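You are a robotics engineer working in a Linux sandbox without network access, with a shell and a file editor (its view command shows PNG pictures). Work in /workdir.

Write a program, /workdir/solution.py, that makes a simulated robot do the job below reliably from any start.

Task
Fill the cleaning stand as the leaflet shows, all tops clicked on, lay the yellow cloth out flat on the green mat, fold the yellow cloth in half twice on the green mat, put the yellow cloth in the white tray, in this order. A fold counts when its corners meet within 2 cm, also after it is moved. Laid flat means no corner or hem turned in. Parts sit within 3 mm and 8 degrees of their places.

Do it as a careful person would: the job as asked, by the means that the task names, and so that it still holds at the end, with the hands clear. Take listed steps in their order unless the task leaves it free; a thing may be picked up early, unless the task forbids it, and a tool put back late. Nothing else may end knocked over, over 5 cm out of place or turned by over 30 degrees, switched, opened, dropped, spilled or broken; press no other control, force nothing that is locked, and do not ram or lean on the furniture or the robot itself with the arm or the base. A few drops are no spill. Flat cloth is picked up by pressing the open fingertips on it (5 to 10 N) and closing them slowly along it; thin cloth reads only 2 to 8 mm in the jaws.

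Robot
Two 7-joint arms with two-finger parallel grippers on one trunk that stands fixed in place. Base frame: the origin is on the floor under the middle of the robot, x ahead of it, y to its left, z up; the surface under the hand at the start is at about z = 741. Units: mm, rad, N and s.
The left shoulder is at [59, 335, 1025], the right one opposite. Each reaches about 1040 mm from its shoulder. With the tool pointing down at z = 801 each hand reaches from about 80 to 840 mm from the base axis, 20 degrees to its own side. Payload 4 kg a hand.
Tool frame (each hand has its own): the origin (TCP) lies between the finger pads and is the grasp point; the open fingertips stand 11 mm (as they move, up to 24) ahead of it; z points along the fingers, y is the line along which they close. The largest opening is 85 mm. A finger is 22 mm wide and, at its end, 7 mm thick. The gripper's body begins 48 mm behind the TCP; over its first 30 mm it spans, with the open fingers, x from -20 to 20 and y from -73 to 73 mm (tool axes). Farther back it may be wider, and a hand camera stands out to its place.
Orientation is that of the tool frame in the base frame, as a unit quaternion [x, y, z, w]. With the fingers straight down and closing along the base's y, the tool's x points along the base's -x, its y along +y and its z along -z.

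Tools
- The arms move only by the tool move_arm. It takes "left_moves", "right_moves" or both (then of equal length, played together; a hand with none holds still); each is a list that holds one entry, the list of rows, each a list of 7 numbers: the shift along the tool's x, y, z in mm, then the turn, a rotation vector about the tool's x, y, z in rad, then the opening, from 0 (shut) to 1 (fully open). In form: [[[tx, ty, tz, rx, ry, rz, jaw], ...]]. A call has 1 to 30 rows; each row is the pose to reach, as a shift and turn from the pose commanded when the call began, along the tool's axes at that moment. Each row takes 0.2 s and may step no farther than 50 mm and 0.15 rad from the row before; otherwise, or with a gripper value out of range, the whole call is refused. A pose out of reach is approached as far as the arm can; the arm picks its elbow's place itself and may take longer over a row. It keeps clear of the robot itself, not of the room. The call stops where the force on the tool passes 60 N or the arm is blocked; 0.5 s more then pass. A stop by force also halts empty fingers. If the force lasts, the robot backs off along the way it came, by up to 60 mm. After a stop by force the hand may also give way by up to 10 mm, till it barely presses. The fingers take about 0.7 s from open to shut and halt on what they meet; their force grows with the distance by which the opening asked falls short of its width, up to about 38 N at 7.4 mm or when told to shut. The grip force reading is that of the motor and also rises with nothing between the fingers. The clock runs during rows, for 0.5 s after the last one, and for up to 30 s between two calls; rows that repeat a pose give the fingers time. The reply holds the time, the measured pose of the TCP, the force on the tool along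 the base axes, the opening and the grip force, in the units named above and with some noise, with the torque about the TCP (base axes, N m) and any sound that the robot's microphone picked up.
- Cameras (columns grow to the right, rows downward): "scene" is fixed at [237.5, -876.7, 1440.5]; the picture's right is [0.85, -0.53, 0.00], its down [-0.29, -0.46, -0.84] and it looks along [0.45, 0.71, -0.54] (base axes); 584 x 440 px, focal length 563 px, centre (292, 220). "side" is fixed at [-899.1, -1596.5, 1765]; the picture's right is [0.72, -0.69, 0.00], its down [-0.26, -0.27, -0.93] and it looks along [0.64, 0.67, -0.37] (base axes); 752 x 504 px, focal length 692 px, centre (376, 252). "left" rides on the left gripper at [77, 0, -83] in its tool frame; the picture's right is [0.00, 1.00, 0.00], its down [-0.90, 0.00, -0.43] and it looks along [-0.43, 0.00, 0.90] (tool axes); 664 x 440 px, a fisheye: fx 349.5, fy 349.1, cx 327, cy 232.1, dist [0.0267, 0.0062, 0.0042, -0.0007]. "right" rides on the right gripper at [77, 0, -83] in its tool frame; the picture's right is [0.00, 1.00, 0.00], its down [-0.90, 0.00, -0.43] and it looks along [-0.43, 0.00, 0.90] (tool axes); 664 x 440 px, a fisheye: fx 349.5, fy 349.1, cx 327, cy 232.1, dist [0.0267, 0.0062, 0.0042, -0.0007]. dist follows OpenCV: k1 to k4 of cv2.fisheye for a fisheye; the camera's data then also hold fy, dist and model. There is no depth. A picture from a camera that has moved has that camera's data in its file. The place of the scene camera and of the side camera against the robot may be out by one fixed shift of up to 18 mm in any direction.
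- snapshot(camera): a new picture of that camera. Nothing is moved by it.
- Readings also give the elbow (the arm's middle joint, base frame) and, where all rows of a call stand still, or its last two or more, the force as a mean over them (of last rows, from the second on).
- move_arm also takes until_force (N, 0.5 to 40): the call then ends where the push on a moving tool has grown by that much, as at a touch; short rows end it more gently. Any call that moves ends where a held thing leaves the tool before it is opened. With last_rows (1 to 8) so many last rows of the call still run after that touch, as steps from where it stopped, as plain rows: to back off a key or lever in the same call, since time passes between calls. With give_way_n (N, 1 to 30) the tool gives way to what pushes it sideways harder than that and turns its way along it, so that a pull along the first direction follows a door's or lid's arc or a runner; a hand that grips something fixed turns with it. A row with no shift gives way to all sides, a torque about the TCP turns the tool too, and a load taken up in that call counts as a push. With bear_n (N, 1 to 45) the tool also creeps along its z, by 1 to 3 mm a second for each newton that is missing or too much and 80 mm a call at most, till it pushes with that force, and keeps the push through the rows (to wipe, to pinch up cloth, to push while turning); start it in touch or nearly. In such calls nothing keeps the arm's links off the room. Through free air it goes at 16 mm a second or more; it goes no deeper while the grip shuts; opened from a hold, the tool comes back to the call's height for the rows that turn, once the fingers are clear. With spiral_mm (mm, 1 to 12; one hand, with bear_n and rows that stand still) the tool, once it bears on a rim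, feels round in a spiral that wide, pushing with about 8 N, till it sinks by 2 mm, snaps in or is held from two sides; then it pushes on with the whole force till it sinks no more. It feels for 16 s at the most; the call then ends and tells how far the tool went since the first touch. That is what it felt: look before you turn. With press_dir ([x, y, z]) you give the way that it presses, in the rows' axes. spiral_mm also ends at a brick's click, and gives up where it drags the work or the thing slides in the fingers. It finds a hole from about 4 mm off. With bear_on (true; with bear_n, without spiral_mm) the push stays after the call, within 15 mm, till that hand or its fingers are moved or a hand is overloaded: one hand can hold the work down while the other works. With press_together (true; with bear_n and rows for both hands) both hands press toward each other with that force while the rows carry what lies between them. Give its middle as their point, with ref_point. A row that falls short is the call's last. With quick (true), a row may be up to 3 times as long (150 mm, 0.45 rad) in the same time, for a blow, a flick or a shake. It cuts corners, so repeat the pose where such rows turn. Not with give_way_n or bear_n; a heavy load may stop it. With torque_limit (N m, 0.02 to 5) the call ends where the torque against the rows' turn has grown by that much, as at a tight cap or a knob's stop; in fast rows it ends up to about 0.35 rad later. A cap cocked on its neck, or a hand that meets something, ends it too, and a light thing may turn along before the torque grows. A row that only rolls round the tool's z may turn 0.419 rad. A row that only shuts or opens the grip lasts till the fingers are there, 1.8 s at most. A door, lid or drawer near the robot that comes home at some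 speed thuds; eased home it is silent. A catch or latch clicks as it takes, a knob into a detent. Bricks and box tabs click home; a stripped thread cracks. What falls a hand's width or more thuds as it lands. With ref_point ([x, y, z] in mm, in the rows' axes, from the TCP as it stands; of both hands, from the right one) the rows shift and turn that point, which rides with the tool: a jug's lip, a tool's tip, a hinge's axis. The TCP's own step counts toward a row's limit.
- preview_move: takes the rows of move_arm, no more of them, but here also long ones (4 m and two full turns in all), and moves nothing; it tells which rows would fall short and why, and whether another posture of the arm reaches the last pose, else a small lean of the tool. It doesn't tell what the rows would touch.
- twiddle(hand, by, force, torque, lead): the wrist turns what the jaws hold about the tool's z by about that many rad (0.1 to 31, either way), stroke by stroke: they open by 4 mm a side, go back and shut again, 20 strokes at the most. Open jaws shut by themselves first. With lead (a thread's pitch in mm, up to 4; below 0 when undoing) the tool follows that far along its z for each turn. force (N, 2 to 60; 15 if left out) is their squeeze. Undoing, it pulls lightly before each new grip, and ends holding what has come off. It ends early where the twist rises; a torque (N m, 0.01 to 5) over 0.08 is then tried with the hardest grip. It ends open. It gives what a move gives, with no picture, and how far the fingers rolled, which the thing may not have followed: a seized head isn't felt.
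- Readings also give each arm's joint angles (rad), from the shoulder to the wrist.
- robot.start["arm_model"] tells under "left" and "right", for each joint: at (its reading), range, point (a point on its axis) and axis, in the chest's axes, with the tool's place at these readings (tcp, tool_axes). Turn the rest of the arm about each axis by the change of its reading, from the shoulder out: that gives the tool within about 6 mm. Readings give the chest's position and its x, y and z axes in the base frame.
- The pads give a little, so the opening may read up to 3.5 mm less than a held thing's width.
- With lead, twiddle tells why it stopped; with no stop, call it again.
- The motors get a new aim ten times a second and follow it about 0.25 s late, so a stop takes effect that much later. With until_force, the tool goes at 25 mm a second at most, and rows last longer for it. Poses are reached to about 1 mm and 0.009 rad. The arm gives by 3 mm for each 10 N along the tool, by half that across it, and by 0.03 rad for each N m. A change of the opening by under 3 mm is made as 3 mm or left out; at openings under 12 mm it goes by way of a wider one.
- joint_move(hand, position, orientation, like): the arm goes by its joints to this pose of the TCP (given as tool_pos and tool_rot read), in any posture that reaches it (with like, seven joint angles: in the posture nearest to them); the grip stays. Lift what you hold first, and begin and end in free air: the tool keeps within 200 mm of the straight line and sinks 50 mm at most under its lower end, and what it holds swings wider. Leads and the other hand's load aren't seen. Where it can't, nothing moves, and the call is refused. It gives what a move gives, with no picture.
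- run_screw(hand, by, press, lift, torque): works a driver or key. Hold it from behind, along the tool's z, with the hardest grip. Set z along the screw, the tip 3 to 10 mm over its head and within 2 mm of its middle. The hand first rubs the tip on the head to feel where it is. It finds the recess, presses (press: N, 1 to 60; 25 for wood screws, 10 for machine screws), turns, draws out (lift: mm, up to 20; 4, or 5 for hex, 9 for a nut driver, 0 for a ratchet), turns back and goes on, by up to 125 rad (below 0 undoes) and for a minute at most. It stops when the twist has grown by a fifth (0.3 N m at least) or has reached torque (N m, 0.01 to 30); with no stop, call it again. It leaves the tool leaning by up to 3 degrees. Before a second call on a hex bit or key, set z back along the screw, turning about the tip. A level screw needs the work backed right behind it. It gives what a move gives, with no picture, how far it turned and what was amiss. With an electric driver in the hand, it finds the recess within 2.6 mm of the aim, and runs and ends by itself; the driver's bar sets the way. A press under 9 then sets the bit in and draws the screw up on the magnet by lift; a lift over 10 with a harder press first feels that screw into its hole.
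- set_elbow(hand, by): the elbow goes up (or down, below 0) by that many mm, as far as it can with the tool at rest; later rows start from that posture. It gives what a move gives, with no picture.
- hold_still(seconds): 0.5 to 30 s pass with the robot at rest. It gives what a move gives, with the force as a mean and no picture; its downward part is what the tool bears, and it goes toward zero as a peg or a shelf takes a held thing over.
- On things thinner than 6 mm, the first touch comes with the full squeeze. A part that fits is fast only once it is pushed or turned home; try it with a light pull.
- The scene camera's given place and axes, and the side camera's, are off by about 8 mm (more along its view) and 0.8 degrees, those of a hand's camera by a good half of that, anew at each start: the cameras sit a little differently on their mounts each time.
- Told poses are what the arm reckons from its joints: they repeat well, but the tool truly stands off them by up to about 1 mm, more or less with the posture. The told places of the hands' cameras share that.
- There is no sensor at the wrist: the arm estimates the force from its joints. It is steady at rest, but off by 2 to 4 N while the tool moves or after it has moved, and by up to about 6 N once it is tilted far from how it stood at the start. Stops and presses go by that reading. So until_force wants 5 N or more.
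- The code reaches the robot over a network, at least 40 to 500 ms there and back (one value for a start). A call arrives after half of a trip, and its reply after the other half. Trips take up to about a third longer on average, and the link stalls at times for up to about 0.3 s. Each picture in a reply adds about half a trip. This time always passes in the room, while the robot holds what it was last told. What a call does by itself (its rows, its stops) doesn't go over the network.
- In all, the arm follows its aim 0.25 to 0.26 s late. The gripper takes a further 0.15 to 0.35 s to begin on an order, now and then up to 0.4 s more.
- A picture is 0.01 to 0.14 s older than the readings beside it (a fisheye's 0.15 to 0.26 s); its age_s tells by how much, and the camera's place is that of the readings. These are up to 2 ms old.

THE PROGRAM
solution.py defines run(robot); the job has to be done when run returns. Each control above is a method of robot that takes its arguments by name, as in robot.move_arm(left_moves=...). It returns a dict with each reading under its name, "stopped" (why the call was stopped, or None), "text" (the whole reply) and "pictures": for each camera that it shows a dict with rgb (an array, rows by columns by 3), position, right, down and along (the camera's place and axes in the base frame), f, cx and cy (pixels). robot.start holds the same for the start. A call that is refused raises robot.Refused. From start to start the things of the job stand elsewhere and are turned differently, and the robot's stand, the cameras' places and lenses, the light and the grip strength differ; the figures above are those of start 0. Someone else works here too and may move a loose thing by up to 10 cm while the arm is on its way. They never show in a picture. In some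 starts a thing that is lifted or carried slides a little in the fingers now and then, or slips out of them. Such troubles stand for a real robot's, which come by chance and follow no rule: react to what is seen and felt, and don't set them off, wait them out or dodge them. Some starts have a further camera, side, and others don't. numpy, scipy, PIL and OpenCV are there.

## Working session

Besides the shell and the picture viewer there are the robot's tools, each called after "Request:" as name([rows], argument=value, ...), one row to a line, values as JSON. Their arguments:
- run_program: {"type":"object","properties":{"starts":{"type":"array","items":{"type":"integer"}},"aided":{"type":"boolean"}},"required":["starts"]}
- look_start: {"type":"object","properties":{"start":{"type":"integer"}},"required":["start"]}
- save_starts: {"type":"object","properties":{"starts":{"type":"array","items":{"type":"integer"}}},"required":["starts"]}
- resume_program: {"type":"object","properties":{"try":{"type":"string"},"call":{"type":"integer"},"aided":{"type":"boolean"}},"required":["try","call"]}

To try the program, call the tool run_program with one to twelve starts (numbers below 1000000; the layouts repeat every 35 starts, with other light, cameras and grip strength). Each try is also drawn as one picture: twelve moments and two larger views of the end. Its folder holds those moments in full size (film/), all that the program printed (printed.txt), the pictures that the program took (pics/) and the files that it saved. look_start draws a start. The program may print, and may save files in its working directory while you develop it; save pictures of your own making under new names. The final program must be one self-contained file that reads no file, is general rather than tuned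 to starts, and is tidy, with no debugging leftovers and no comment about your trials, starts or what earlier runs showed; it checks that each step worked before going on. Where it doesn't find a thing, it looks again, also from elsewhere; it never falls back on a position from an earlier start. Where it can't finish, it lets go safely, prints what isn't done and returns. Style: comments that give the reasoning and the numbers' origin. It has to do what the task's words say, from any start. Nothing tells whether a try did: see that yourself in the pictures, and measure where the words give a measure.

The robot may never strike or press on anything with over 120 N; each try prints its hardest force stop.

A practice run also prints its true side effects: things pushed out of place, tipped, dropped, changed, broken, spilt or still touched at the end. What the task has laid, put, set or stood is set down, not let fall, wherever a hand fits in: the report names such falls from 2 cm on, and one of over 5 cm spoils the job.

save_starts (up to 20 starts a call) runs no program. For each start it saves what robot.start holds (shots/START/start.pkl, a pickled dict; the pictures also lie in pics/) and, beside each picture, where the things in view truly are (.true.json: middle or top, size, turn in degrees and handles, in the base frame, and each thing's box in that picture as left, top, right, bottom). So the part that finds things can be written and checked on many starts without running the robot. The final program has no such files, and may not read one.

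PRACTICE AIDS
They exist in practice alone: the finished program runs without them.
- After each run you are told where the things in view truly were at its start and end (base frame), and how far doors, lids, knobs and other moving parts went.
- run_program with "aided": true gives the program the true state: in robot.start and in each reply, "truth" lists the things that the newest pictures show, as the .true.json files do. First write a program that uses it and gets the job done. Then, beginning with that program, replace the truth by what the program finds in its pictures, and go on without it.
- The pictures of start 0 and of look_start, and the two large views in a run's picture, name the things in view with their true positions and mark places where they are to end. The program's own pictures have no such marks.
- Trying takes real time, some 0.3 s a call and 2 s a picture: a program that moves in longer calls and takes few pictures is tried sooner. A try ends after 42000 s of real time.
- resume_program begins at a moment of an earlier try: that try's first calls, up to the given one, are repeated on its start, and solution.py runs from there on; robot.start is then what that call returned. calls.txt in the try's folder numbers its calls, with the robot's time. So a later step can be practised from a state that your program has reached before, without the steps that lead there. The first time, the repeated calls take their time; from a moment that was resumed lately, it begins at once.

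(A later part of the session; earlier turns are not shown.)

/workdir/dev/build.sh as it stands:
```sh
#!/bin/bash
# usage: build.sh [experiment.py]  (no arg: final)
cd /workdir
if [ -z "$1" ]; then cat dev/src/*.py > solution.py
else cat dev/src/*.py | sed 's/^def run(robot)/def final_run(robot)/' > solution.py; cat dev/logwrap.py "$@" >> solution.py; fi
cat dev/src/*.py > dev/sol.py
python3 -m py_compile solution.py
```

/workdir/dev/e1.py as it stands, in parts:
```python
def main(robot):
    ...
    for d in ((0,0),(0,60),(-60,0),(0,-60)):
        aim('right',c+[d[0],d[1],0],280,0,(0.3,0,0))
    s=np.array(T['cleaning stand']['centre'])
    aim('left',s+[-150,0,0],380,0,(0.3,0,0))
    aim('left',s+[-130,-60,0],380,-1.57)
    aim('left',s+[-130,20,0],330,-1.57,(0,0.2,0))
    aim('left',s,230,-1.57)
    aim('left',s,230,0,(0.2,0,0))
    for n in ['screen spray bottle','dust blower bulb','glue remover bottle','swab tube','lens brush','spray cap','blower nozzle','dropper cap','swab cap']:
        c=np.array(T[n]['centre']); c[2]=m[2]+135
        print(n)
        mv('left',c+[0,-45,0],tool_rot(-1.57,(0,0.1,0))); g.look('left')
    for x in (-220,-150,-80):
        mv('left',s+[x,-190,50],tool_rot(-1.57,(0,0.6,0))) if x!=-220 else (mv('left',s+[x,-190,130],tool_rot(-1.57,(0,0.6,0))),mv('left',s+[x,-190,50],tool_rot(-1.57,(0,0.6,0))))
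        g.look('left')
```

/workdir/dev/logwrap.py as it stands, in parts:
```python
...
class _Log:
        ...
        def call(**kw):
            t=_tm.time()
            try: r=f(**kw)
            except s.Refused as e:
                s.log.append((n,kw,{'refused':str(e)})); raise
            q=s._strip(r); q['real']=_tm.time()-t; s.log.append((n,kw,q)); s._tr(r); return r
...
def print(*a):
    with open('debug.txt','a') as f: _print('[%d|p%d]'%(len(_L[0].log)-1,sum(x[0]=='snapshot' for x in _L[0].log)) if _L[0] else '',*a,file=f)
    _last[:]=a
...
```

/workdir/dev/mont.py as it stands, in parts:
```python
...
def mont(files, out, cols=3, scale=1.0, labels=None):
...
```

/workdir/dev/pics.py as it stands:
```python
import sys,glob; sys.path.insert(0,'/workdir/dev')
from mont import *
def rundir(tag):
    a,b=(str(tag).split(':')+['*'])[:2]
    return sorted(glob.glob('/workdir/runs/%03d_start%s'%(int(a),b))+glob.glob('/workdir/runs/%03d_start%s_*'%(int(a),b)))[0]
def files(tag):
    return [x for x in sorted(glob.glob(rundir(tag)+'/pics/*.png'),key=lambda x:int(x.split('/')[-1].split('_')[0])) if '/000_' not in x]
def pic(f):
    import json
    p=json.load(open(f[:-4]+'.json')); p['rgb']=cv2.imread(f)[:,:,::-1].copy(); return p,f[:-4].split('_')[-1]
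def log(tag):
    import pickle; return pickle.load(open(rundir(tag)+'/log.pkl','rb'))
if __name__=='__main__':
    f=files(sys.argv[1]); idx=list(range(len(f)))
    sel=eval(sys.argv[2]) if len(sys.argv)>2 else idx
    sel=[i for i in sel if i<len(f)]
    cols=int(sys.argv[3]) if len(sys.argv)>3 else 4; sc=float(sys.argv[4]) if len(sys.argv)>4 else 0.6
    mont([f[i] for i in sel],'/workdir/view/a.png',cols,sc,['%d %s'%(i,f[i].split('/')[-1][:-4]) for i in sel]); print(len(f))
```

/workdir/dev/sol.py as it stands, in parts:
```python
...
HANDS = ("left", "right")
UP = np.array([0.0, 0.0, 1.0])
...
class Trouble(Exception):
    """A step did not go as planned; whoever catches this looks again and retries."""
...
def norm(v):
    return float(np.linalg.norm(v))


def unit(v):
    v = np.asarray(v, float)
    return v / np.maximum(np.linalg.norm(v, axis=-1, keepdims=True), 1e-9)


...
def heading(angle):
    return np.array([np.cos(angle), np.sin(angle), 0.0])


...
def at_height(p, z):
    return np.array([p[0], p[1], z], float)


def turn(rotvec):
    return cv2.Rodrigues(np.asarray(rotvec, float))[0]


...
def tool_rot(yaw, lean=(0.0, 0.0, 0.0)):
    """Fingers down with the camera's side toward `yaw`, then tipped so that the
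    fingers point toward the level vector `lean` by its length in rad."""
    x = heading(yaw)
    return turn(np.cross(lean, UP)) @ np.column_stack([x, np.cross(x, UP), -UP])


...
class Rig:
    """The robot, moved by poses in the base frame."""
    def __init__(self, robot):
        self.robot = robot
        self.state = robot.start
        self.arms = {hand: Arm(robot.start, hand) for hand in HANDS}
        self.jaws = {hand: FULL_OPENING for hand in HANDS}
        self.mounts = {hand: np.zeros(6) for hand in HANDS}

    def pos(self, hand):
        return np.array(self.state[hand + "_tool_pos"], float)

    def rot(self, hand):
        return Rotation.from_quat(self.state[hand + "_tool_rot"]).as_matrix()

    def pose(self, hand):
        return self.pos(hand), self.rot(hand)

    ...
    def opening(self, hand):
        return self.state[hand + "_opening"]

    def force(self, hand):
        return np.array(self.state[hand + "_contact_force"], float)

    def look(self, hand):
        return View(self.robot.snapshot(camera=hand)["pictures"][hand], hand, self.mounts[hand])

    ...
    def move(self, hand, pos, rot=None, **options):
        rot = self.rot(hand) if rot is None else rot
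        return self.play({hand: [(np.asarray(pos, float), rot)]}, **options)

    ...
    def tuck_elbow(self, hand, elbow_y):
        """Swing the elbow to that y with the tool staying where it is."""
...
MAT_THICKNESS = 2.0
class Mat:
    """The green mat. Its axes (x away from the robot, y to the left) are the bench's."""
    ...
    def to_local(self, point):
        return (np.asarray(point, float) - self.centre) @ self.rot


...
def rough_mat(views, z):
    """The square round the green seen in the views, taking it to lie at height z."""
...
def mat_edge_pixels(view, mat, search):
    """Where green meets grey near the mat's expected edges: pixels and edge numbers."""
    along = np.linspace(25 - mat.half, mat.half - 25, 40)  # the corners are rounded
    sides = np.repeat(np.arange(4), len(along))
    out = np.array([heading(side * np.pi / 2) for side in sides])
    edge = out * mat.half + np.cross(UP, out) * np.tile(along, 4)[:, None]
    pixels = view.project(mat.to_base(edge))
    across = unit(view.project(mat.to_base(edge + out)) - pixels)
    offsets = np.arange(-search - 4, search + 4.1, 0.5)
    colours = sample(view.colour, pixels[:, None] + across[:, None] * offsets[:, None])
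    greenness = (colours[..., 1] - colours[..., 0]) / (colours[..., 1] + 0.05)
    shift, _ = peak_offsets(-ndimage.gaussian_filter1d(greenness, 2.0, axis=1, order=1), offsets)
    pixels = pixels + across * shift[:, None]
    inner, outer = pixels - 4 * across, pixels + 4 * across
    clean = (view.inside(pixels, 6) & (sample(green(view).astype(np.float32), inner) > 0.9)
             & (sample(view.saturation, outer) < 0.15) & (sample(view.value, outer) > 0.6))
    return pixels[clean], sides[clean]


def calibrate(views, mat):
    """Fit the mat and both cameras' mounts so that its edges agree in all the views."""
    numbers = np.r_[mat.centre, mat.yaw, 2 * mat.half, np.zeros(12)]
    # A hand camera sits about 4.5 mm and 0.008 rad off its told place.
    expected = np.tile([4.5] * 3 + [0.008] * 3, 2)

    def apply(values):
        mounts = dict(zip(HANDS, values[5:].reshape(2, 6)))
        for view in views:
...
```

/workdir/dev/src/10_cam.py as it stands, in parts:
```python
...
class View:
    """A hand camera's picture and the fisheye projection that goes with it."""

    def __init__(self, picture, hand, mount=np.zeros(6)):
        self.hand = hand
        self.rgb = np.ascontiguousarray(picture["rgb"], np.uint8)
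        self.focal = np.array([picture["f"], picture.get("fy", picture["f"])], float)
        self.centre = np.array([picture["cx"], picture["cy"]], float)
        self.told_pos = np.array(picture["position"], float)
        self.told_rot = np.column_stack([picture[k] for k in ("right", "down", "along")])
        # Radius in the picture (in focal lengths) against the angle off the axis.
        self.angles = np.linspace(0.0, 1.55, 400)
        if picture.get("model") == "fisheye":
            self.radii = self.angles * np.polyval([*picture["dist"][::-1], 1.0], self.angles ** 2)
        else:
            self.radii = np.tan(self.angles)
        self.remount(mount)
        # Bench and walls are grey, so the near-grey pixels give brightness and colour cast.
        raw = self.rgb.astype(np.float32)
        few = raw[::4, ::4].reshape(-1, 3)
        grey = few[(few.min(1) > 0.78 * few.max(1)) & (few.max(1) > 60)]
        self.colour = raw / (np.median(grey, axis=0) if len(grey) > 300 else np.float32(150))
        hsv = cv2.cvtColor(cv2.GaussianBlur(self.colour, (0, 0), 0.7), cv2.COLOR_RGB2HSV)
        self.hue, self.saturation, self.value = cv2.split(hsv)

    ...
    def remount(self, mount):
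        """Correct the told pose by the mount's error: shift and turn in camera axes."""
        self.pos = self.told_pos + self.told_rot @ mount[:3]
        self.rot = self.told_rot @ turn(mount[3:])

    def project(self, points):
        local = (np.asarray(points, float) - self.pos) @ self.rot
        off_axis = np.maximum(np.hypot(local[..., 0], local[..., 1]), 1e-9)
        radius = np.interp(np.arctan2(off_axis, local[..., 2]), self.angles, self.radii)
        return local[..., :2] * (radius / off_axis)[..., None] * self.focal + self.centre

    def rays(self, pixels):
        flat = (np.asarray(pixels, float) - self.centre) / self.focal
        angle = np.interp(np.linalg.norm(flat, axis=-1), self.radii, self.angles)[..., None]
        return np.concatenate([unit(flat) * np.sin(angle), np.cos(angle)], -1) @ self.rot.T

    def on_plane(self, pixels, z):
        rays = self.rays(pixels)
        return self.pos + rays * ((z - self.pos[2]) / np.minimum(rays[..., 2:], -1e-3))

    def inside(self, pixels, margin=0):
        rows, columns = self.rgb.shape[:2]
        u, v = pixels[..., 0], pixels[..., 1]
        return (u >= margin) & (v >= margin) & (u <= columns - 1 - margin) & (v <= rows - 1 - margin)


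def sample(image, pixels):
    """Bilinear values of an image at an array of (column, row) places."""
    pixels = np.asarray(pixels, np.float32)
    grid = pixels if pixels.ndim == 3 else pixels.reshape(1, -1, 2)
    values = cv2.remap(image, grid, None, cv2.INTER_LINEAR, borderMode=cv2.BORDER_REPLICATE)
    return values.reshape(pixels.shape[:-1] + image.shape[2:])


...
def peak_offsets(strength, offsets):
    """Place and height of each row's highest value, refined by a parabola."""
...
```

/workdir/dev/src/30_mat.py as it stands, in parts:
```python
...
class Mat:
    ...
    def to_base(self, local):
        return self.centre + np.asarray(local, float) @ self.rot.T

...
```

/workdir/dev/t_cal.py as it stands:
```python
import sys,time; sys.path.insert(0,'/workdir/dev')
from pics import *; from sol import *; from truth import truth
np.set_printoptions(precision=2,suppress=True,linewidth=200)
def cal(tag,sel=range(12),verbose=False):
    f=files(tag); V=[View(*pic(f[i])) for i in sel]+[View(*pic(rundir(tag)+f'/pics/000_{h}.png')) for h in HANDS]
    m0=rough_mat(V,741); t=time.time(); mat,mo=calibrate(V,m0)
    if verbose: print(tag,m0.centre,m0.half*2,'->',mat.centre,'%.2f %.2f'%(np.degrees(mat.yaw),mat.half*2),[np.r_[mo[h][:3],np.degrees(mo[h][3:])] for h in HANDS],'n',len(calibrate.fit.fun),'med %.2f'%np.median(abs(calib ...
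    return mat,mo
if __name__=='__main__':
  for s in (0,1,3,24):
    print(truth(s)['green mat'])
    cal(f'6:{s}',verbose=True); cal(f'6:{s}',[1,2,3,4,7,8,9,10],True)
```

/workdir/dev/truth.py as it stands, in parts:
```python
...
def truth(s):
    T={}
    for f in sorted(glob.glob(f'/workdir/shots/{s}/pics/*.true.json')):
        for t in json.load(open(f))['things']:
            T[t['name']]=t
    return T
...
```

```bash
cd /workdir; cat > dev/t_cal2.py <<'E'
from t_cal import *
for s in (0,1,3,24):
    tag=f'6:{s}'; f=files(tag); V=[View(*pic(f[i])) for i in range(21)]+[View(*pic(rundir(tag)+f'/pics/000_{h}.png')) for h in HANDS]
    mat,mo=calibrate(V,rough_mat(V[:12],741))
    edges=[mat_edge_pixels(v,mat,3) for v in V]
    F={h:[v for v in V if v.hand==h][0] for h in HANDS}; F={h:(v.focal.copy(),v.centre.copy(),v.radii.copy()) for h,v in F.items()}
    def mis(x,w):
        t=Mat(*x[:5]); E=[]
        for v,(px,sd) in zip(V,edges):
            k=HANDS.index(v.hand); v.remount(x[5+6*k:11+6*k]); y=x[17+5*k:22+5*k]
            v.focal=F[v.hand][0]*(1+y[0]/100); v.centre=F[v.hand][1]+y[1:3]; v.radii=F[v.hand][2]*(1+y[3]/100*v.angles**2)
            out=np.column_stack([np.cos(sd*np.pi/2),np.sin(sd*np.pi/2)]); seen,eye=t.to_local(v.on_plane(px,t.z)),t.to_local(v.pos)
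            e=np.sum(seen[:,:2]*out,1)-t.half-np.maximum(out@eye[:2]-t.half,0)*2/eye[2]
            E.append(e*350*eye[2]/np.sum((seen-eye)**2,1)-y[4])
        mis.E=E
        return np.concatenate(E+[x[17:]*np.tile(w,2)])
    x0=np.r_[mat.centre,mat.yaw,2*mat.half,mo['left'],mo['right'],np.zeros(10)]
    print(s,truth(s)['green mat']['top'])
    for w in ([1e3,1e3,1e3,1e3,1e3],[1,1e3,1e3,1e3,1e3],[1,.3,.3,1,1]):
        r=least_squares(mis,x0,args=(np.array(w),),loss='soft_l1',x_scale='jac'); x=r.x
        print('  med %.2f'%np.median(abs(r.fun)),x[[0,1,2,4]],x[5:8],x[11:14],x[17:22],x[22:])
E
python3 dev/t_cal2.py
```

```text
0 [586.0, 11.0, 741.0]
  med 0.20 [586.52  10.21 739.22 399.43] [ 5.03 -4.43  1.24] [-3.19 -3.89  5.34] [-0. -0.  0. -0.  0.] [-0. -0. -0. -0. -0.]
  med 0.21 [586.61  10.25 739.98 399.61] [ 4.77 -4.29  1.44] [-2.78 -3.25  8.27] [-0.23 -0.    0.   -0.    0.  ] [-0.89 -0.   -0.   -0.    0.  ]
  med 0.20 [586.61  10.24 739.86 399.07] [ 4.64 -4.41  1.74] [-2.93 -3.68  8.33] [-0.26 -1.27  0.12 -0.12  0.25] [-0.78  0.02 -0.3  -0.24  0.18]
1 [636.0, 48.0, 737.0]
  med 0.36 [636.63  48.28 737.89 398.83] [1.13 0.81 2.25] [ 6.54 -0.06 -1.28] [ 0. -0.  0.  0.  0.] [-0. -0. -0. -0. -0.]
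  med 0.35 [636.62  48.36 738.13 398.87] [1.05 0.79 1.15] [6.63 0.21 0.44] [ 0.23 -0.    0.    0.    0.  ] [-0.47 -0.   -0.    0.   -0.  ]
  med 0.32 [636.61  48.2  738.33 399.97] [0.03 1.78 1.32] [ 6.18  0.5  -0.98] [-0.06 -7.53 -0.36  0.44 -0.32] [-0.13 -3.53  0.53  0.14 -0.57]
3 [669.0, 61.0, 734.0]
  med 0.45 [669.04  60.3  733.93 398.06] [ 2.18 -2.34 -8.45] [-4.04 -3.92  3.65] [ 0.  0. -0.  0.  0.] [-0. -0. -0. -0. -0.]
  med 0.36 [669.01  60.51 734.23 398.1 ] [  1.97  -3.05 -12.01] [-3.59 -3.25  7.64] [ 0.81  0.   -0.   -0.   -0.  ] [-1.05 -0.   -0.    0.    0.  ]
  med 0.35 [669.05  60.67 734.67 399.22] [  2.66  -4.47 -15.34] [-3.79 -3.48  6.55] [ 2.03  3.49 -5.21 -0.7  -0.58] [-0.94 -2.33 -1.44  0.08 -0.28]
24 [624.0, -89.0, 738.0]
  med 0.16 [623.83 -90.41 736.81 398.28] [4.46 2.66 5.3 ] [ 2.24 -0.96  0.01] [ 0. -0. -0.  0. -0.] [-0. -0. -0. -0.  0.]
  med 0.15 [623.81 -90.39 736.64 398.22] [4.54 2.5  4.54] [ 2.15 -0.99  0.03] [ 0.23 -0.   -0.    0.   -0.  ] [ 0.04 -0.   -0.   -0.    0.  ]
  med 0.14 [623.82 -90.21 736.85 398.5 ] [4.26 2.54 4.28] [ 2.1  -1.04  0.19] [ 0.3  -1.32 -0.89  0.13 -0.29] [-0.12 -1.25 -0.41  0.03  0.05]
```

```bash
cd /workdir; cat > dev/t_fing.py <<'E'
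from t_cal import *
ims=[]
for s in (0,1,3,24):
    tag=f'6:{s}'; f=files(tag); mat,mo=cal(tag); st=log(tag)[0][2]
    for h,sel in (('left',range(6)),('right',range(6,12))):
        v=View(*pic(rundir(tag)+f'/pics/000_{h}.png'),mo[h]); R=Rotation.from_quat(st[h+'_tool_rot']).as_matrix(); p=np.array(st[h+'_tool_pos'])
        im=np.median([cv2.imread(f[i]) for i in sel],axis=0).astype(np.uint8); im=cv2.resize(im,None,fx=2.5,fy=2.5,interpolation=cv2.INTER_CUBIC)
        im=(255*(im/255.)**0.6).astype(np.uint8)
        for sg in (1,-1):
            P=np.array([[-11,42.6,-26],[-11,42.6,11],[11,42.6,11],[11,42.6,-26],[11,49.6,-26],[11,49.6,11],[11,42.6,11]])*[1,sg,1]
            P=np.vstack([np.linspace(a,b,8) for a,b in zip(P,P[1:])])
            cv2.polylines(im,[np.int32(((v.project(p+P@R.T)+.5)*2.5-.5)*16)],False,(0,0,255),1,cv2.LINE_AA,4)
        ims.append(np.hstack([im[680:1000,280:560],im[680:1000,1040:1360]]))
mont(ims,'view/a.png',3)
E
python3 dev/t_fing.py
```

```text
(no output)
```

View /workdir/view/a.png

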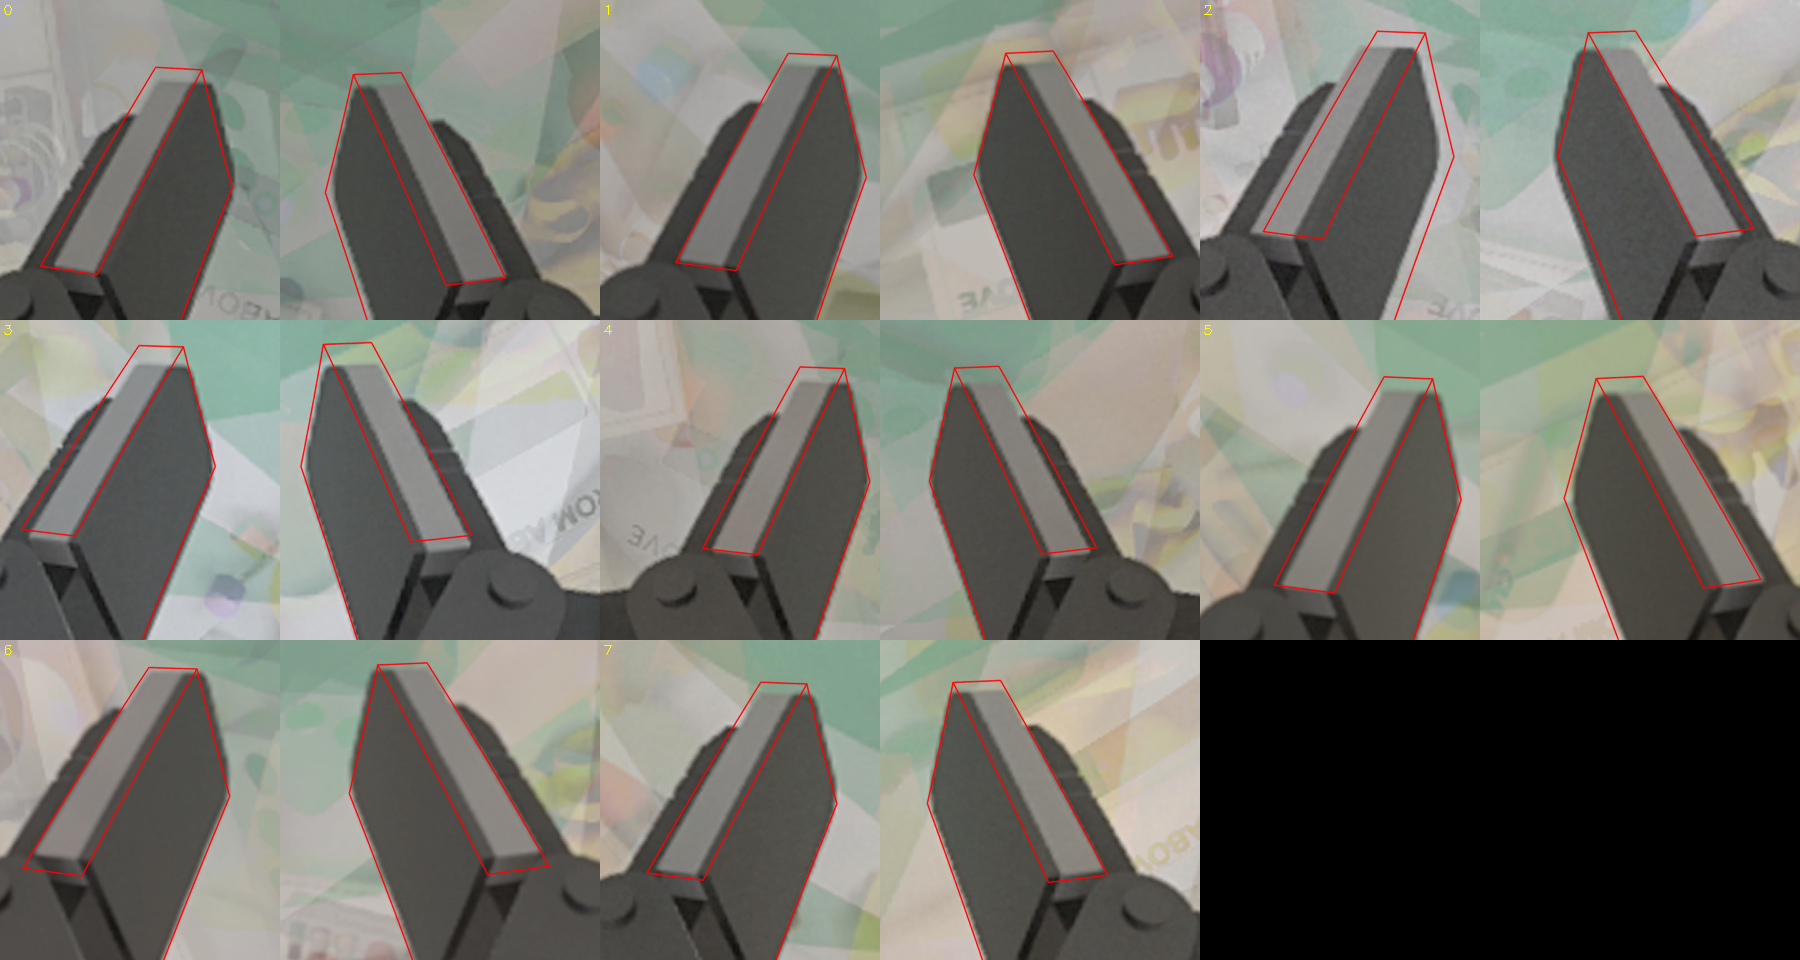

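```bash
cd /workdir; python3 - <<'E'
s=open('dev/src/10_cam.py').read()
s=s.replace('''    def __init__(self, picture, hand, mount=np.zeros(6)):
        self.hand = hand
''','''    def __init__(self, picture, hand, tool_pose, opening, mount):
        self.hand, self.opening = hand, opening
        self.tool_pos, self.tool_rot = tool_pose
''')
s=s.replace("self.focal = np.array([picture","self.told_focal = np.array([picture")
s=s.replace('''"""Correct the told pose by the mount's error: shift and turn in camera axes."""''','''"""Correct the told data: shift and turn in camera axes, then focal length."""''')
s=s.replace('''turn(mount[3:])
''','''turn(mount[3:6])
        self.focal = self.told_focal * (1 + mount[6])

    def project_tool(self, points):
        return self.project(self.tool_pos + np.asarray(points, float) @ self.tool_rot.T)
''')
open('dev/src/10_cam.py','w').write(s)
s=open('dev/src/20_arm.py').read()
s=s.replace("{hand: np.zeros(6) for","{hand: np.zeros(7) for")
s=s.replace('''        return View(self.robot.snapshot(camera=hand)["pictures"][hand], hand, self.mounts[hand])''','''        picture = self.robot.snapshot(camera=hand)["pictures"][hand]
        return View(picture, hand, self.pose(hand), self.opening(hand), self.mounts[hand])''')
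open('dev/src/20_arm.py','w').write(s)
s=open('dev/src/30_mat.py').read()
s=s[:s.index('def calibrate')]
s=s.replace("    greenness = (colours[..., 1] - colours[..., 0]) / (colours[..., 1] + 0.05)\n","    greenness = 0.7 * colours[..., 1] - colours[..., 0]\n")
s=s.replace('''    shift, _ = peak_offsets(-ndimage.gaussian_filter1d(greenness, 2.0, axis=1, order=1), offsets)
''','''    shift, _ = peak_offsets(-ndimage.gaussian_filter1d(greenness, 2.0, axis=1, order=1), offsets)
''')
s+='''def finger_edges(opening):
    """Straight outline edges of the fully open pads, as (start, end, outward) in tool axes:
    each pad's far edge, the inner edge of its tip, and the near edge of its tip."""
    far, near, tip, half = FG[0], FG[1], FG[2], opening / 2
    edges = np.array([[[far, half, -15], [far, half, 6], [-1, -1, 0]],
                      [[-7, half, tip], [7, half, tip], [0, -1, 1]],
                      [[near, half + 1, tip], [near, half + 5, tip], [1, 0, 1]]])
    return np.vstack([edges, edges * [1, -1, 1]])
FG = [-11, 11, 9.5]


def finger_edge_pixels(views, search):
    """Pixels on each of finger_edges. The fingers stay put in one hand's pictures,
    so the median picture shows them on an even ground."""
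    view = views[0]
    image = np.median([v.colour[..., 1] for v in views], axis=0)
    offsets, found = np.arange(-search, search + 0.1, 0.5), []
    for start, end, outward in finger_edges(view.opening):
        points = np.linspace(start, end, 10)
        pixels = view.project_tool(points)
        across = unit(pixels[-1] - pixels[0])[::-1] * [1, -1]
        across *= np.sign(across @ (view.project_tool(points[5] + outward) - pixels[5]))
        profiles = np.log(0.1 + sample(image, pixels[:, None] + across * offsets[:, None]))
        shift, _ = peak_offsets(ndimage.gaussian_filter1d(profiles, 2.0, axis=1, order=1), offsets)
        found.append(pixels + across * shift[:, None])
    return found


def calibrate(views, mat):
    """Fit the mat and both cameras so that its edges and the fingers agree in all views."""
    numbers = np.r_[mat.centre, mat.yaw, 2 * mat.half, np.zeros(14)]
    # A hand camera sits about 4.5 mm and 0.008 rad off its told place; 1 % for the lens.
    expected = np.tile([4.5] * 3 + [0.008] * 3 + [0.01], 2)
    by_hand = [[view for view in views if view.hand == hand] for hand in HANDS]

    def apply(values):
        mounts = dict(zip(HANDS, values[5:].reshape(2, 7)))
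        for view in views:
            view.remount(mounts[view.hand])
        return Mat(*values[:5]), mounts

    def misfit(values, edges, fingers):
        trial, errors = apply(values)[0], []
        for view, (pixels, sides) in zip(views, edges):
            out = np.column_stack([np.cos(sides * np.pi / 2), np.sin(sides * np.pi / 2)])
            seen, eye = trial.to_local(view.on_plane(pixels, trial.z)), trial.to_local(view.pos)
            # From beyond an edge, the green ends at the foot of the mat's side.
            side_face = np.maximum(out @ eye[:2] - trial.half, 0) * MAT_THICKNESS / eye[2]
            error = np.sum(seen[:, :2] * out, axis=1) - trial.half - side_face
            errors.append(error * view.focal[0] * eye[2] / np.sum((seen - eye) ** 2, axis=1))
        for (view, *_), found in zip(by_hand, fingers):
            for edge, pixels in zip(finger_edges(view.opening), found):
                start, end = view.tool_pos + edge[:2] @ view.tool_rot.T - view.pos
                errors.append(2 * view.focal[0] * view.rays(pixels) @ unit(np.cross(start, end)))
        return np.concatenate(errors + [4 * values[5:] / expected])

    for search, finger_search in ((30, 0), (8, 0), (4, 12), (3, 3)):
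        mat = apply(numbers)[0]
        edges = [mat_edge_pixels(view, mat, search) for view in views]
        fingers = [finger_edge_pixels(own, finger_search) for own in by_hand if finger_search]
        fit = least_squares(misfit, numbers, args=(edges, fingers), loss="soft_l1",
                            x_scale=np.r_[1, 1, 1, 0.003, 1, expected / 4])
        numbers = fit.x
    if len(fit.fun) < 400 or np.median(np.abs(fit.fun)) > 1.0:
        raise Trouble("the mat's edges do not agree between the views")
    calibrate.fit = fit #DEV
    return apply(numbers)


'''
open('dev/src/30_mat.py','w').write(s)
E
dev/build.sh; cat > dev/t_cal.py <<'E'
import sys,time; sys.path.insert(0,'/workdir/dev')
from pics import *; from sol import *; from truth import truth
import sol
np.set_printoptions(precision=2,suppress=True,linewidth=200)
class Run:
    def __init__(s,tag,mo=None):
        s.tag=tag; s.f=files(tag); s.L=log(tag); s.st=[]; s.tr=[]; s.call=[]; last=s.L[0][2]; T={}
        for k,(n,kw,r) in enumerate(s.L):
            if 'time_s' in r: last=r
            t=r.get('truth') or []
            for x in (t['things'] if isinstance(t,dict) else t): T[x['name']]=x
            if n=='snapshot': s.st.append(last); s.tr.append(dict(T)); s.call.append(k)
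        s.mo=mo or {h:np.zeros(7) for h in HANDS}
    def view(s,i):
        p,h=pic(s.f[i]); r=s.st[i]
        return View(p,h,(np.array(r[h+'_tool_pos']),Rotation.from_quat(r[h+'_tool_rot']).as_matrix()),r[h+'_opening'],s.mo[h])
    def cal(s,sel=range(12),verbose=False):
        V=[s.view(i) for i in sel]; t=time.time(); s.mat,s.mo=calibrate(V,rough_mat(V,741)); mat,mo=s.mat,s.mo
        if verbose: print(s.tag,mat.centre,'%.2f %.2f'%(np.degrees(mat.yaw),mat.half*2),*[np.r_[mo[h][:3],np.degrees(mo[h][3:6]),100*mo[h][6]] for h in HANDS],'med %.2f'%np.median(abs(calibrate.fit.fun)),'%.1fs'%(time.time()-t))
        return s
if __name__=='__main__':
  for FG in ([-11,11,9.5],[-11,9.5,10.5],[-10.5,10.3,9.8],[-11,9,11]):
    sol.FG[:]=FG; E=[];Z=[]
    for s in (0,1,3,24):
      r=Run(f'6:{s}').cal(verbose=FG[2]==10.5); E.append(calibrate.fit.fun[-134:-14].reshape(2,6,10).mean(2)/2); Z.append(r.mat.z-truth(s)['green mat']['top'][2])
    print(FG,np.mean(E,(0,1)),np.std(E,(0,1)),np.array(Z))
E
python3 dev/t_cal.py
```

```text
[-11, 11, 9.5] [ 1.34 -1.37  0.79 -1.47  1.44 -0.5 ] [0.41 0.38 0.35 0.27 0.49 0.17] [-1.35  0.34 -0.57 -1.02]
6:0 [586.56  10.01 739.91] -3.47 400.11 [ 4.29 -4.61  0.77 -0.04  0.01 -0.17  0.02] [-2.75 -3.82  4.99 -0.69 -0.47  0.14 -0.12] med 0.24 0.9s
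6:1 [636.28  48.1  737.41] 6.38 396.89 [ 1.69 -0.33  2.96 -0.41  0.07 -0.09  0.47] [ 6.85 -1.56 -0.39 -0.29 -0.24  0.52  0.24] med 0.35 0.9s
6:3 [668.95  60.22 733.39] 4.99 397.66 [  2.93  -4.3  -10.03  -0.12  -0.11   0.18   0.69] [-4.68 -4.42  4.7  -0.42  0.35  0.03 -0.03] med 0.41 0.9s
6:24 [623.67 -90.09 737.23] -4.20 398.40 [ 3.79  3.5   3.31  0.04 -0.04  0.29  0.57] [ 2.21 -1.89  0.06  0.04  0.01  0.21 -0.05] med 0.19 1.0s
[-11, 9.5, 10.5] [ 0.72 -0.59  0.66 -0.89  0.76 -0.33] [0.3  0.2  0.3  0.18 0.3  0.19] [-1.09  0.41 -0.61 -0.77]
[-10.5, 10.3, 9.8] [ 0.79 -0.87  0.72 -0.92  1.02 -0.4 ] [0.31 0.25 0.31 0.24 0.36 0.18] [-1.04  0.49 -0.47 -0.76]
[-11, 9, 11] [ 0.41 -0.34  0.52 -0.56  0.51 -0.23] [0.22 0.15 0.26 0.1  0.22 0.2 ] [-1.12  0.33 -0.71 -0.8 ]
```

```bash
cd /workdir; cat > /tmp/t.py <<'E'
import sys; sys.path.insert(0,'/workdir/dev')
from t_cal import *
for FG in ([-10.3,8.8,11],[-10,8.6,11],[-10.5,8,11.5]):
    sol.FG[:]=FG; E=[];Z=[]
    for s in (0,1,3,24):
      r=Run(f'6:{s}').cal(); E.append(calibrate.fit.fun[-134:-14].reshape(2,6,10).mean(2)/2); Z.append(r.mat.z-truth(s)['green mat']['top'][2])
    print(FG,np.mean(E,(0,1)),np.std(E,(0,1)),np.array(Z))
sol.FG[:]=[-10.3,8.8,11]
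# side rectification of parts: plane through the axis facing the camera
names=['screen spray bottle','dust blower bulb','glue remover bottle','swab tube','lens brush','spray cap','swab cap']
R=[Run(f'6:{s}').cal() for s in (0,1,3,24)]
rows=[]
for n in names:
    C=[]
    for r in R:
        T=truth(int(r.tag[2:]))[n]; b=at_height(T['centre'],r.mat.bench_z)
        for i in range(19,33):
            v=r.view(i); px=v.project(np.array([b,b+[0,0,T['size'][2]]]))
            if v.inside(px,25).all() and (px[:,1].max()<285 or (abs(px[:,0]-330)<90).all()): C.append((norm(px[0]-px[1]),v,b))
    C.sort(key=lambda c:-c[0]); ims=[]
    for _,v,b in C[:2]:
        u=unit(np.cross(UP,v.pos-b)); X,Z=np.meshgrid(np.arange(-26,26,.2),np.arange(100,-12,-.2))
        im=cv2.remap(v.rgb[:,:,::-1],v.project(b+X[...,None]*u+Z[...,None]*UP).astype(np.float32),None,cv2.INTER_CUBIC)
        for z in range(0,100,10): cv2.line(im,(0,500-5*z),(12,500-5*z),(0,0,255)); cv2.putText(im,str(z),(12,504-5*z),0,.35,(0,0,255))
        d=v.pos-b-[0,0,50]; cv2.putText(im,'el %d'%np.degrees(np.arctan2(d[2],norm(d[:2]))),(200,14),0,.45,(0,0,255))
        ims.append(im)
    rows.append(np.vstack(ims))
cv2.imwrite('view/a.png',np.hstack(rows))
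E
python3 /tmp/t.py
```

```text
[-10.3, 8.8, 11] [-0.13  0.06  0.18  0.01  0.05  0.1 ] [0.15 0.1  0.2  0.06 0.15 0.21] [-0.98  0.41 -0.6  -0.66]
[-10, 8.6, 11] [-0.46  0.26  0.    0.29 -0.19  0.28] [0.2  0.1  0.21 0.08 0.16 0.23] [-0.89  0.51 -0.52 -0.59]
[-10.5, 8, 11.5] [-0.49  0.34 -0.04  0.33 -0.26  0.38] [0.2  0.12 0.2  0.1  0.18 0.23] [-0.95  0.46 -0.64 -0.63]
```

View /workdir/view/a.png

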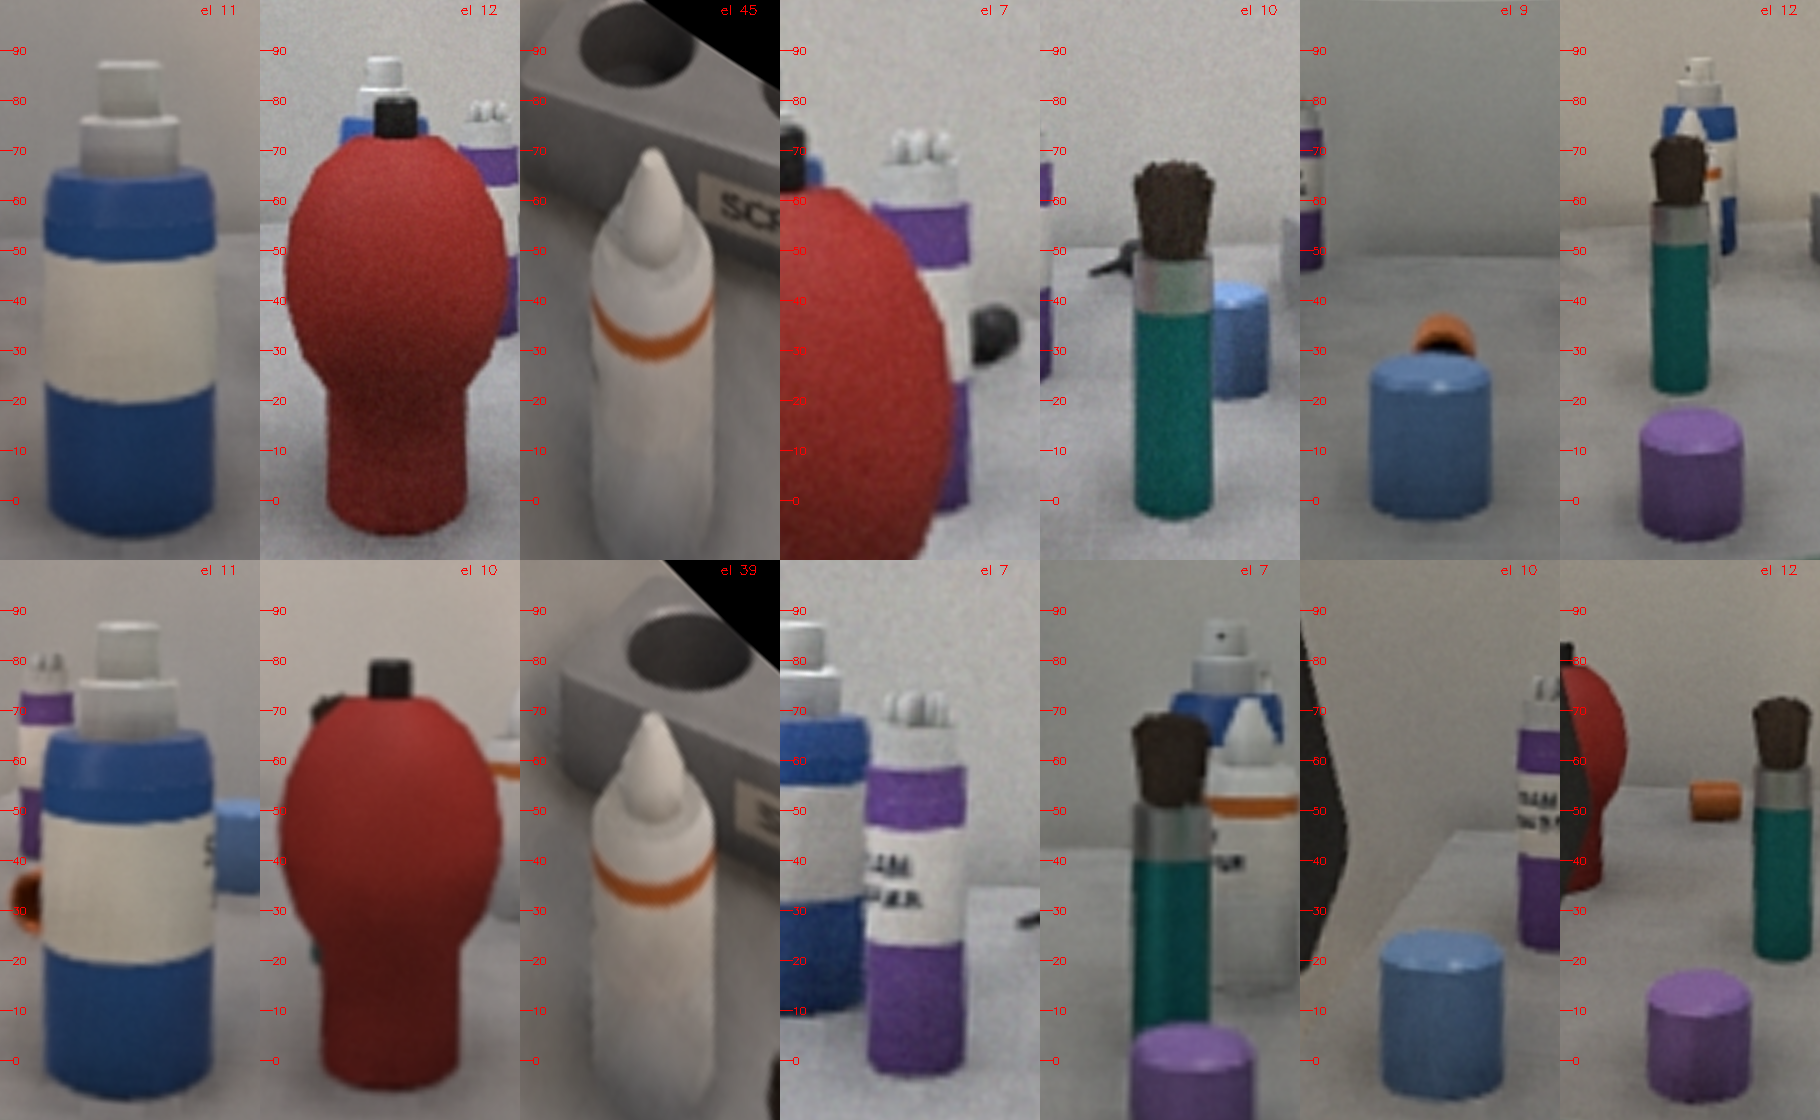

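```bash
cd /workdir; python3 - <<'E'
s=open('dev/src/30_mat.py').read()
s=s.replace("    far, near, tip, half = FG[0], FG[1], FG[2], opening / 2\n","    # The pad is 22 mm wide with rounded corners, and ends 11 mm ahead of the TCP.\n    far, near, tip, half = -10.4, 8.8, 11.0, opening / 2\n").replace("FG = [-11, 11, 9.5]\n","")
open('dev/src/30_mat.py','w').write(s)
s=open('dev/t_cal.py').read(); open('dev/t_cal.py','w').write(s[:s.index("if __name__")])
E
dev/build.sh
cat > /tmp/t.py <<'E'
import sys; sys.path.insert(0,'/workdir/dev')
from t_cal import *
R=[Run(f'6:{s}').cal() for s in (0,1,3,24)]
def rect(v,c,u,w,a,b,res):
    X,Y=np.meshgrid(np.arange(-a,a,res),np.arange(b,-b,-res))
    return cv2.remap(v.rgb[:,:,::-1],v.project(c+X[...,None]*u+Y[...,None]*w).astype(np.float32),None,cv2.INTER_CUBIC)
A=[];B=[];C=[]
for r in R:
    T=truth(int(r.tag[2:])); c=at_height(T['cleaning stand']['centre'],r.mat.bench_z+30)
    A.append(np.vstack([rect(r.view(i),c,-r.mat.rot[:,1],r.mat.rot[:,0],115,35,.5) for i in (19,20,18)]))
    o=[]
    for n,i in (('blower nozzle',27),('dropper cap',28)):
        c=at_height(T[n]['centre'],r.mat.bench_z+8); a=np.radians(T[n]['yaw'])
        o.append(rect(r.view(i),c,heading(a),heading(a+np.pi/2),28.75,12,.125))
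    B.append(np.vstack(o))
    C.append(np.vstack([rect(r.view(i),r.mat.to_base([-50,550,-2]),r.mat.rot[:,0],r.mat.rot[:,1],230,50,1) for i in (16,17,18)]))
cv2.imwrite('view/a.png',np.vstack([np.hstack(A),np.hstack(B),np.hstack(C)]))
E
python3 /tmp/t.py
```

```text
(no output)
```

View /workdir/view/a.png

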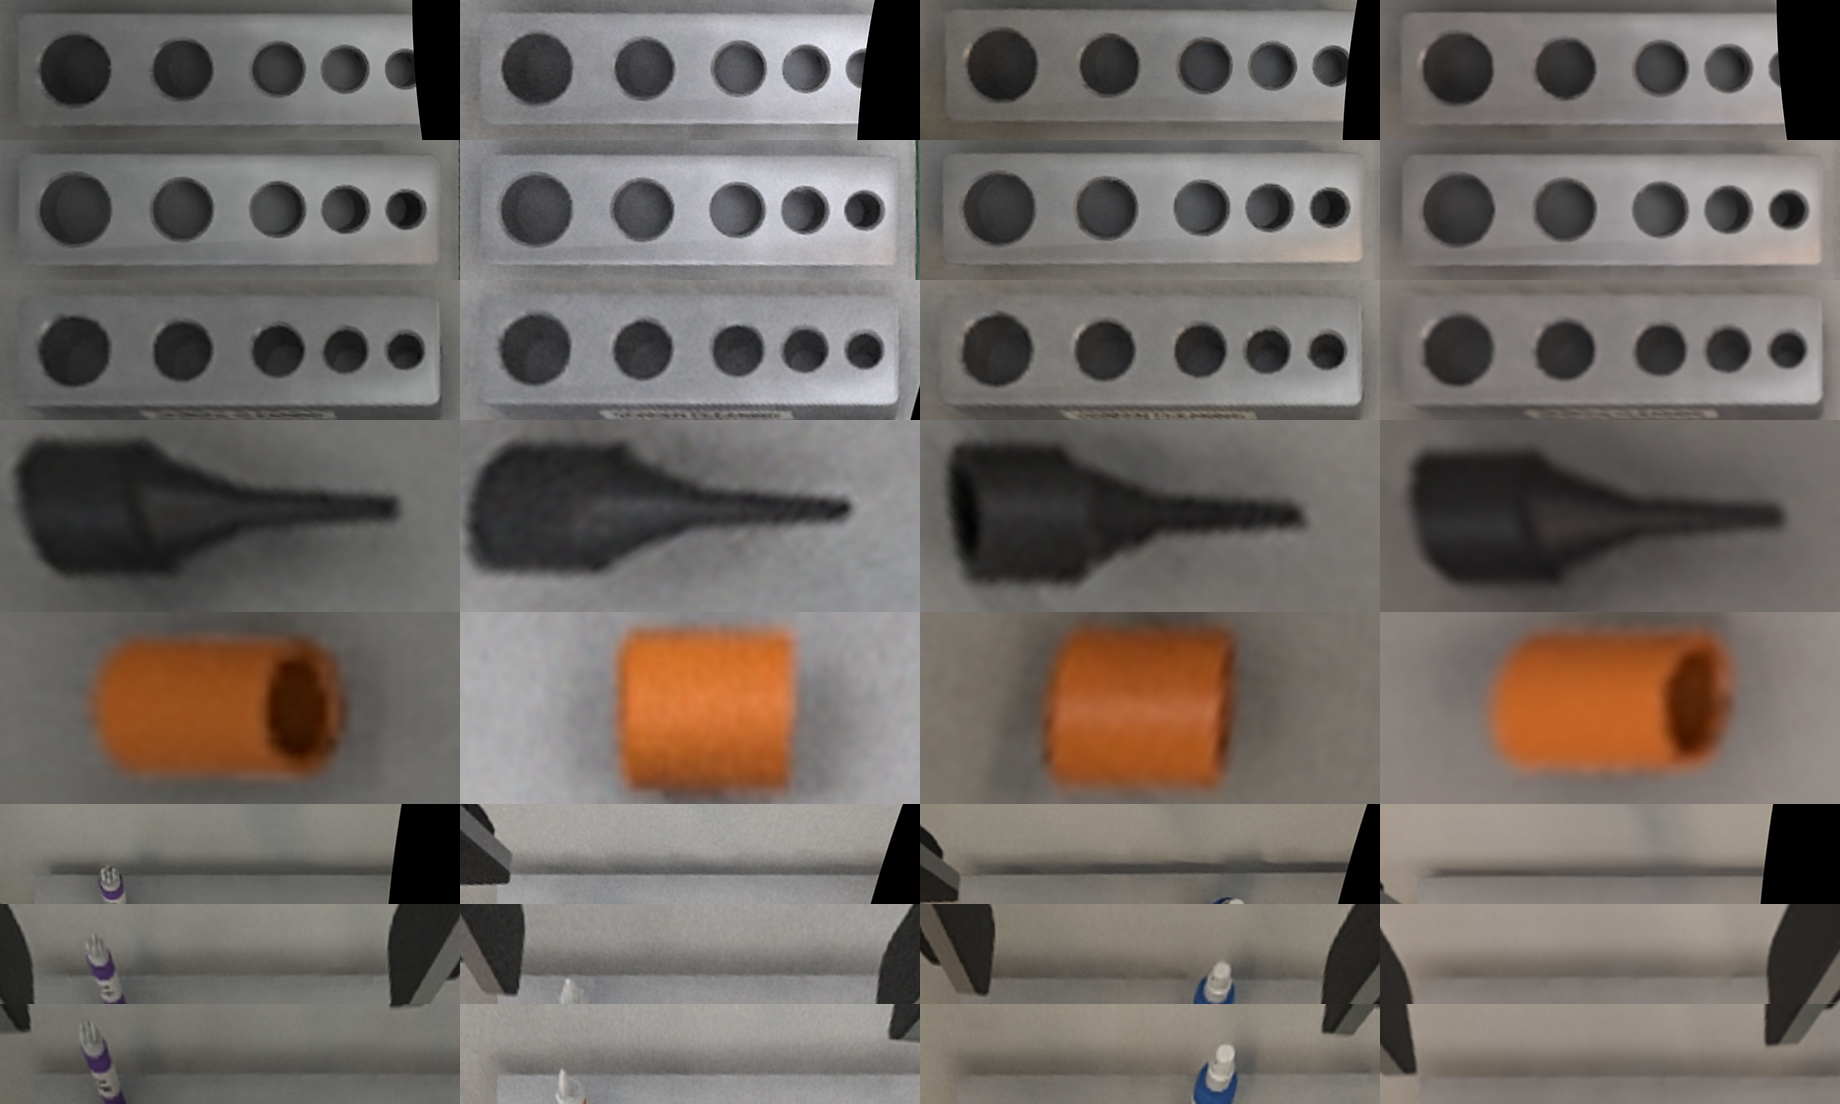

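```bash
cd /workdir
cat > dev/e2.py <<'E'
def tip(o): return 24-(57.15-np.sqrt(57.15**2-(o/2-5.8)**2))
def main(robot):
    g=Rig(robot); T=dict(robot.truth); L='left'
    def st(s=''): print(s,g.pos(L),g.force(L),g.opening(L),g.state['left_gripper_force'],g.state['time_s'],(g.state['stopped'] or '')[:150],{k:v for k,v in g.state.items() if k not in robot.start and 'allow' not in k and 'right' not in k})
    mat=Mat(623.7,-90.1,737.5,np.radians(-4.25),400); z0=mat.bench_z
    g.move('right',[480,-380,1020],tool_rot(0)); g.tuck_elbow(L,250)
    R=tool_rot(mat.yaw-np.pi/2); g.move(L,[550,200,1000],R); g.tuck_elbow(L,200)
    s=np.array([718,234.5,z0]); holes=[s-mat.rot[:,1]*d for d in (-77.5,-23.5,24,57.5,87.5)]
    for n,w,tz,k,top in (('screen spray bottle',34,35,0,30),('dust blower bulb',45,32,1,30),('glue remover bottle',24,31,2,30),('swab tube',20,35,3,30),('lens brush',16,31,4,30),('spray cap',25,6,0,96),('swab cap',21,4,3,82)):
        c=at_height(T[n]['centre'],z0); h=tz+tip(w)
        g.move(L,c+UP*150,R,jaw=w+12); g.move(L,c+UP*h,R,stride=25); g.move(L,c+UP*h,R); g.look(L); st(n)
        g.fingers([L],[w+6,w+2,0,0]); st('grip'); g.look(L)
        g.move(L,c+UP*(110+h),R); g.move(L,holes[k]+UP*(110+h),R);g.move(L,holes[k]+UP*(top+6+h),R); g.move(L,holes[k]+UP*(top+4+h),R); g.look(L); print(robot.truth[n]); st('above')
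        g.move(L,holes[k]+UP*(top-40+h),R,stride=4,until_force=6); st('touch'); print('foot at',g.pos(L)[2]-h-z0); g.look(L); print(robot.truth[n])
        if 'cap' in n:
            for f in (15,30,45):
                g.fingers([L],[0]*5,bear_n=f); st('bear%d'%f); print('foot at',g.pos(L)[2]-h-z0)
                if 'click' in g.state['text']: print(g.state['text']); break
        g.fingers([L],[w+8]*2); g.move(L,holes[k]+UP*150,R); g.look(L); print(robot.truth[n]); print(robot.truth['cleaning stand'])
    # wall
    R=tool_rot(mat.yaw+np.pi/2-2.6,mat.rot[:,1]*0.9); R=tool_rot(mat.yaw-np.pi/2,mat.rot[:,1]*0.8)
    g.move(L,mat.to_base([-100,480,180]),R,jaw=0); g.move(L,mat.to_base([-100,600,180]),R,stride=4,until_force=6); st('wall'); print(mat.to_local(g.pos(L)+R@[-11,0,24]))
    g.move(L,mat.to_base([-100,400,180]),R,jaw=85)
    g.move(L,[500,130,1060],tool_rot(-np.pi/2,(0,-1.3,0))); g.move(L,[500,100,1030],tool_rot(-np.pi/2,(0,-1.6,0))); st('pose'); print(g.state['left_elbow'])
    for yaw,j in ((0,85),(np.pi/2,85),(np.pi/2,35),(np.pi/2,0)):
        g.move('right',[500,-200,1000],tool_rot(yaw),jaw=j); g.fingers(['right'],[j]*3); g.look(L)
E
dev/build.sh dev/e2.py
```

```text
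(no output)
```

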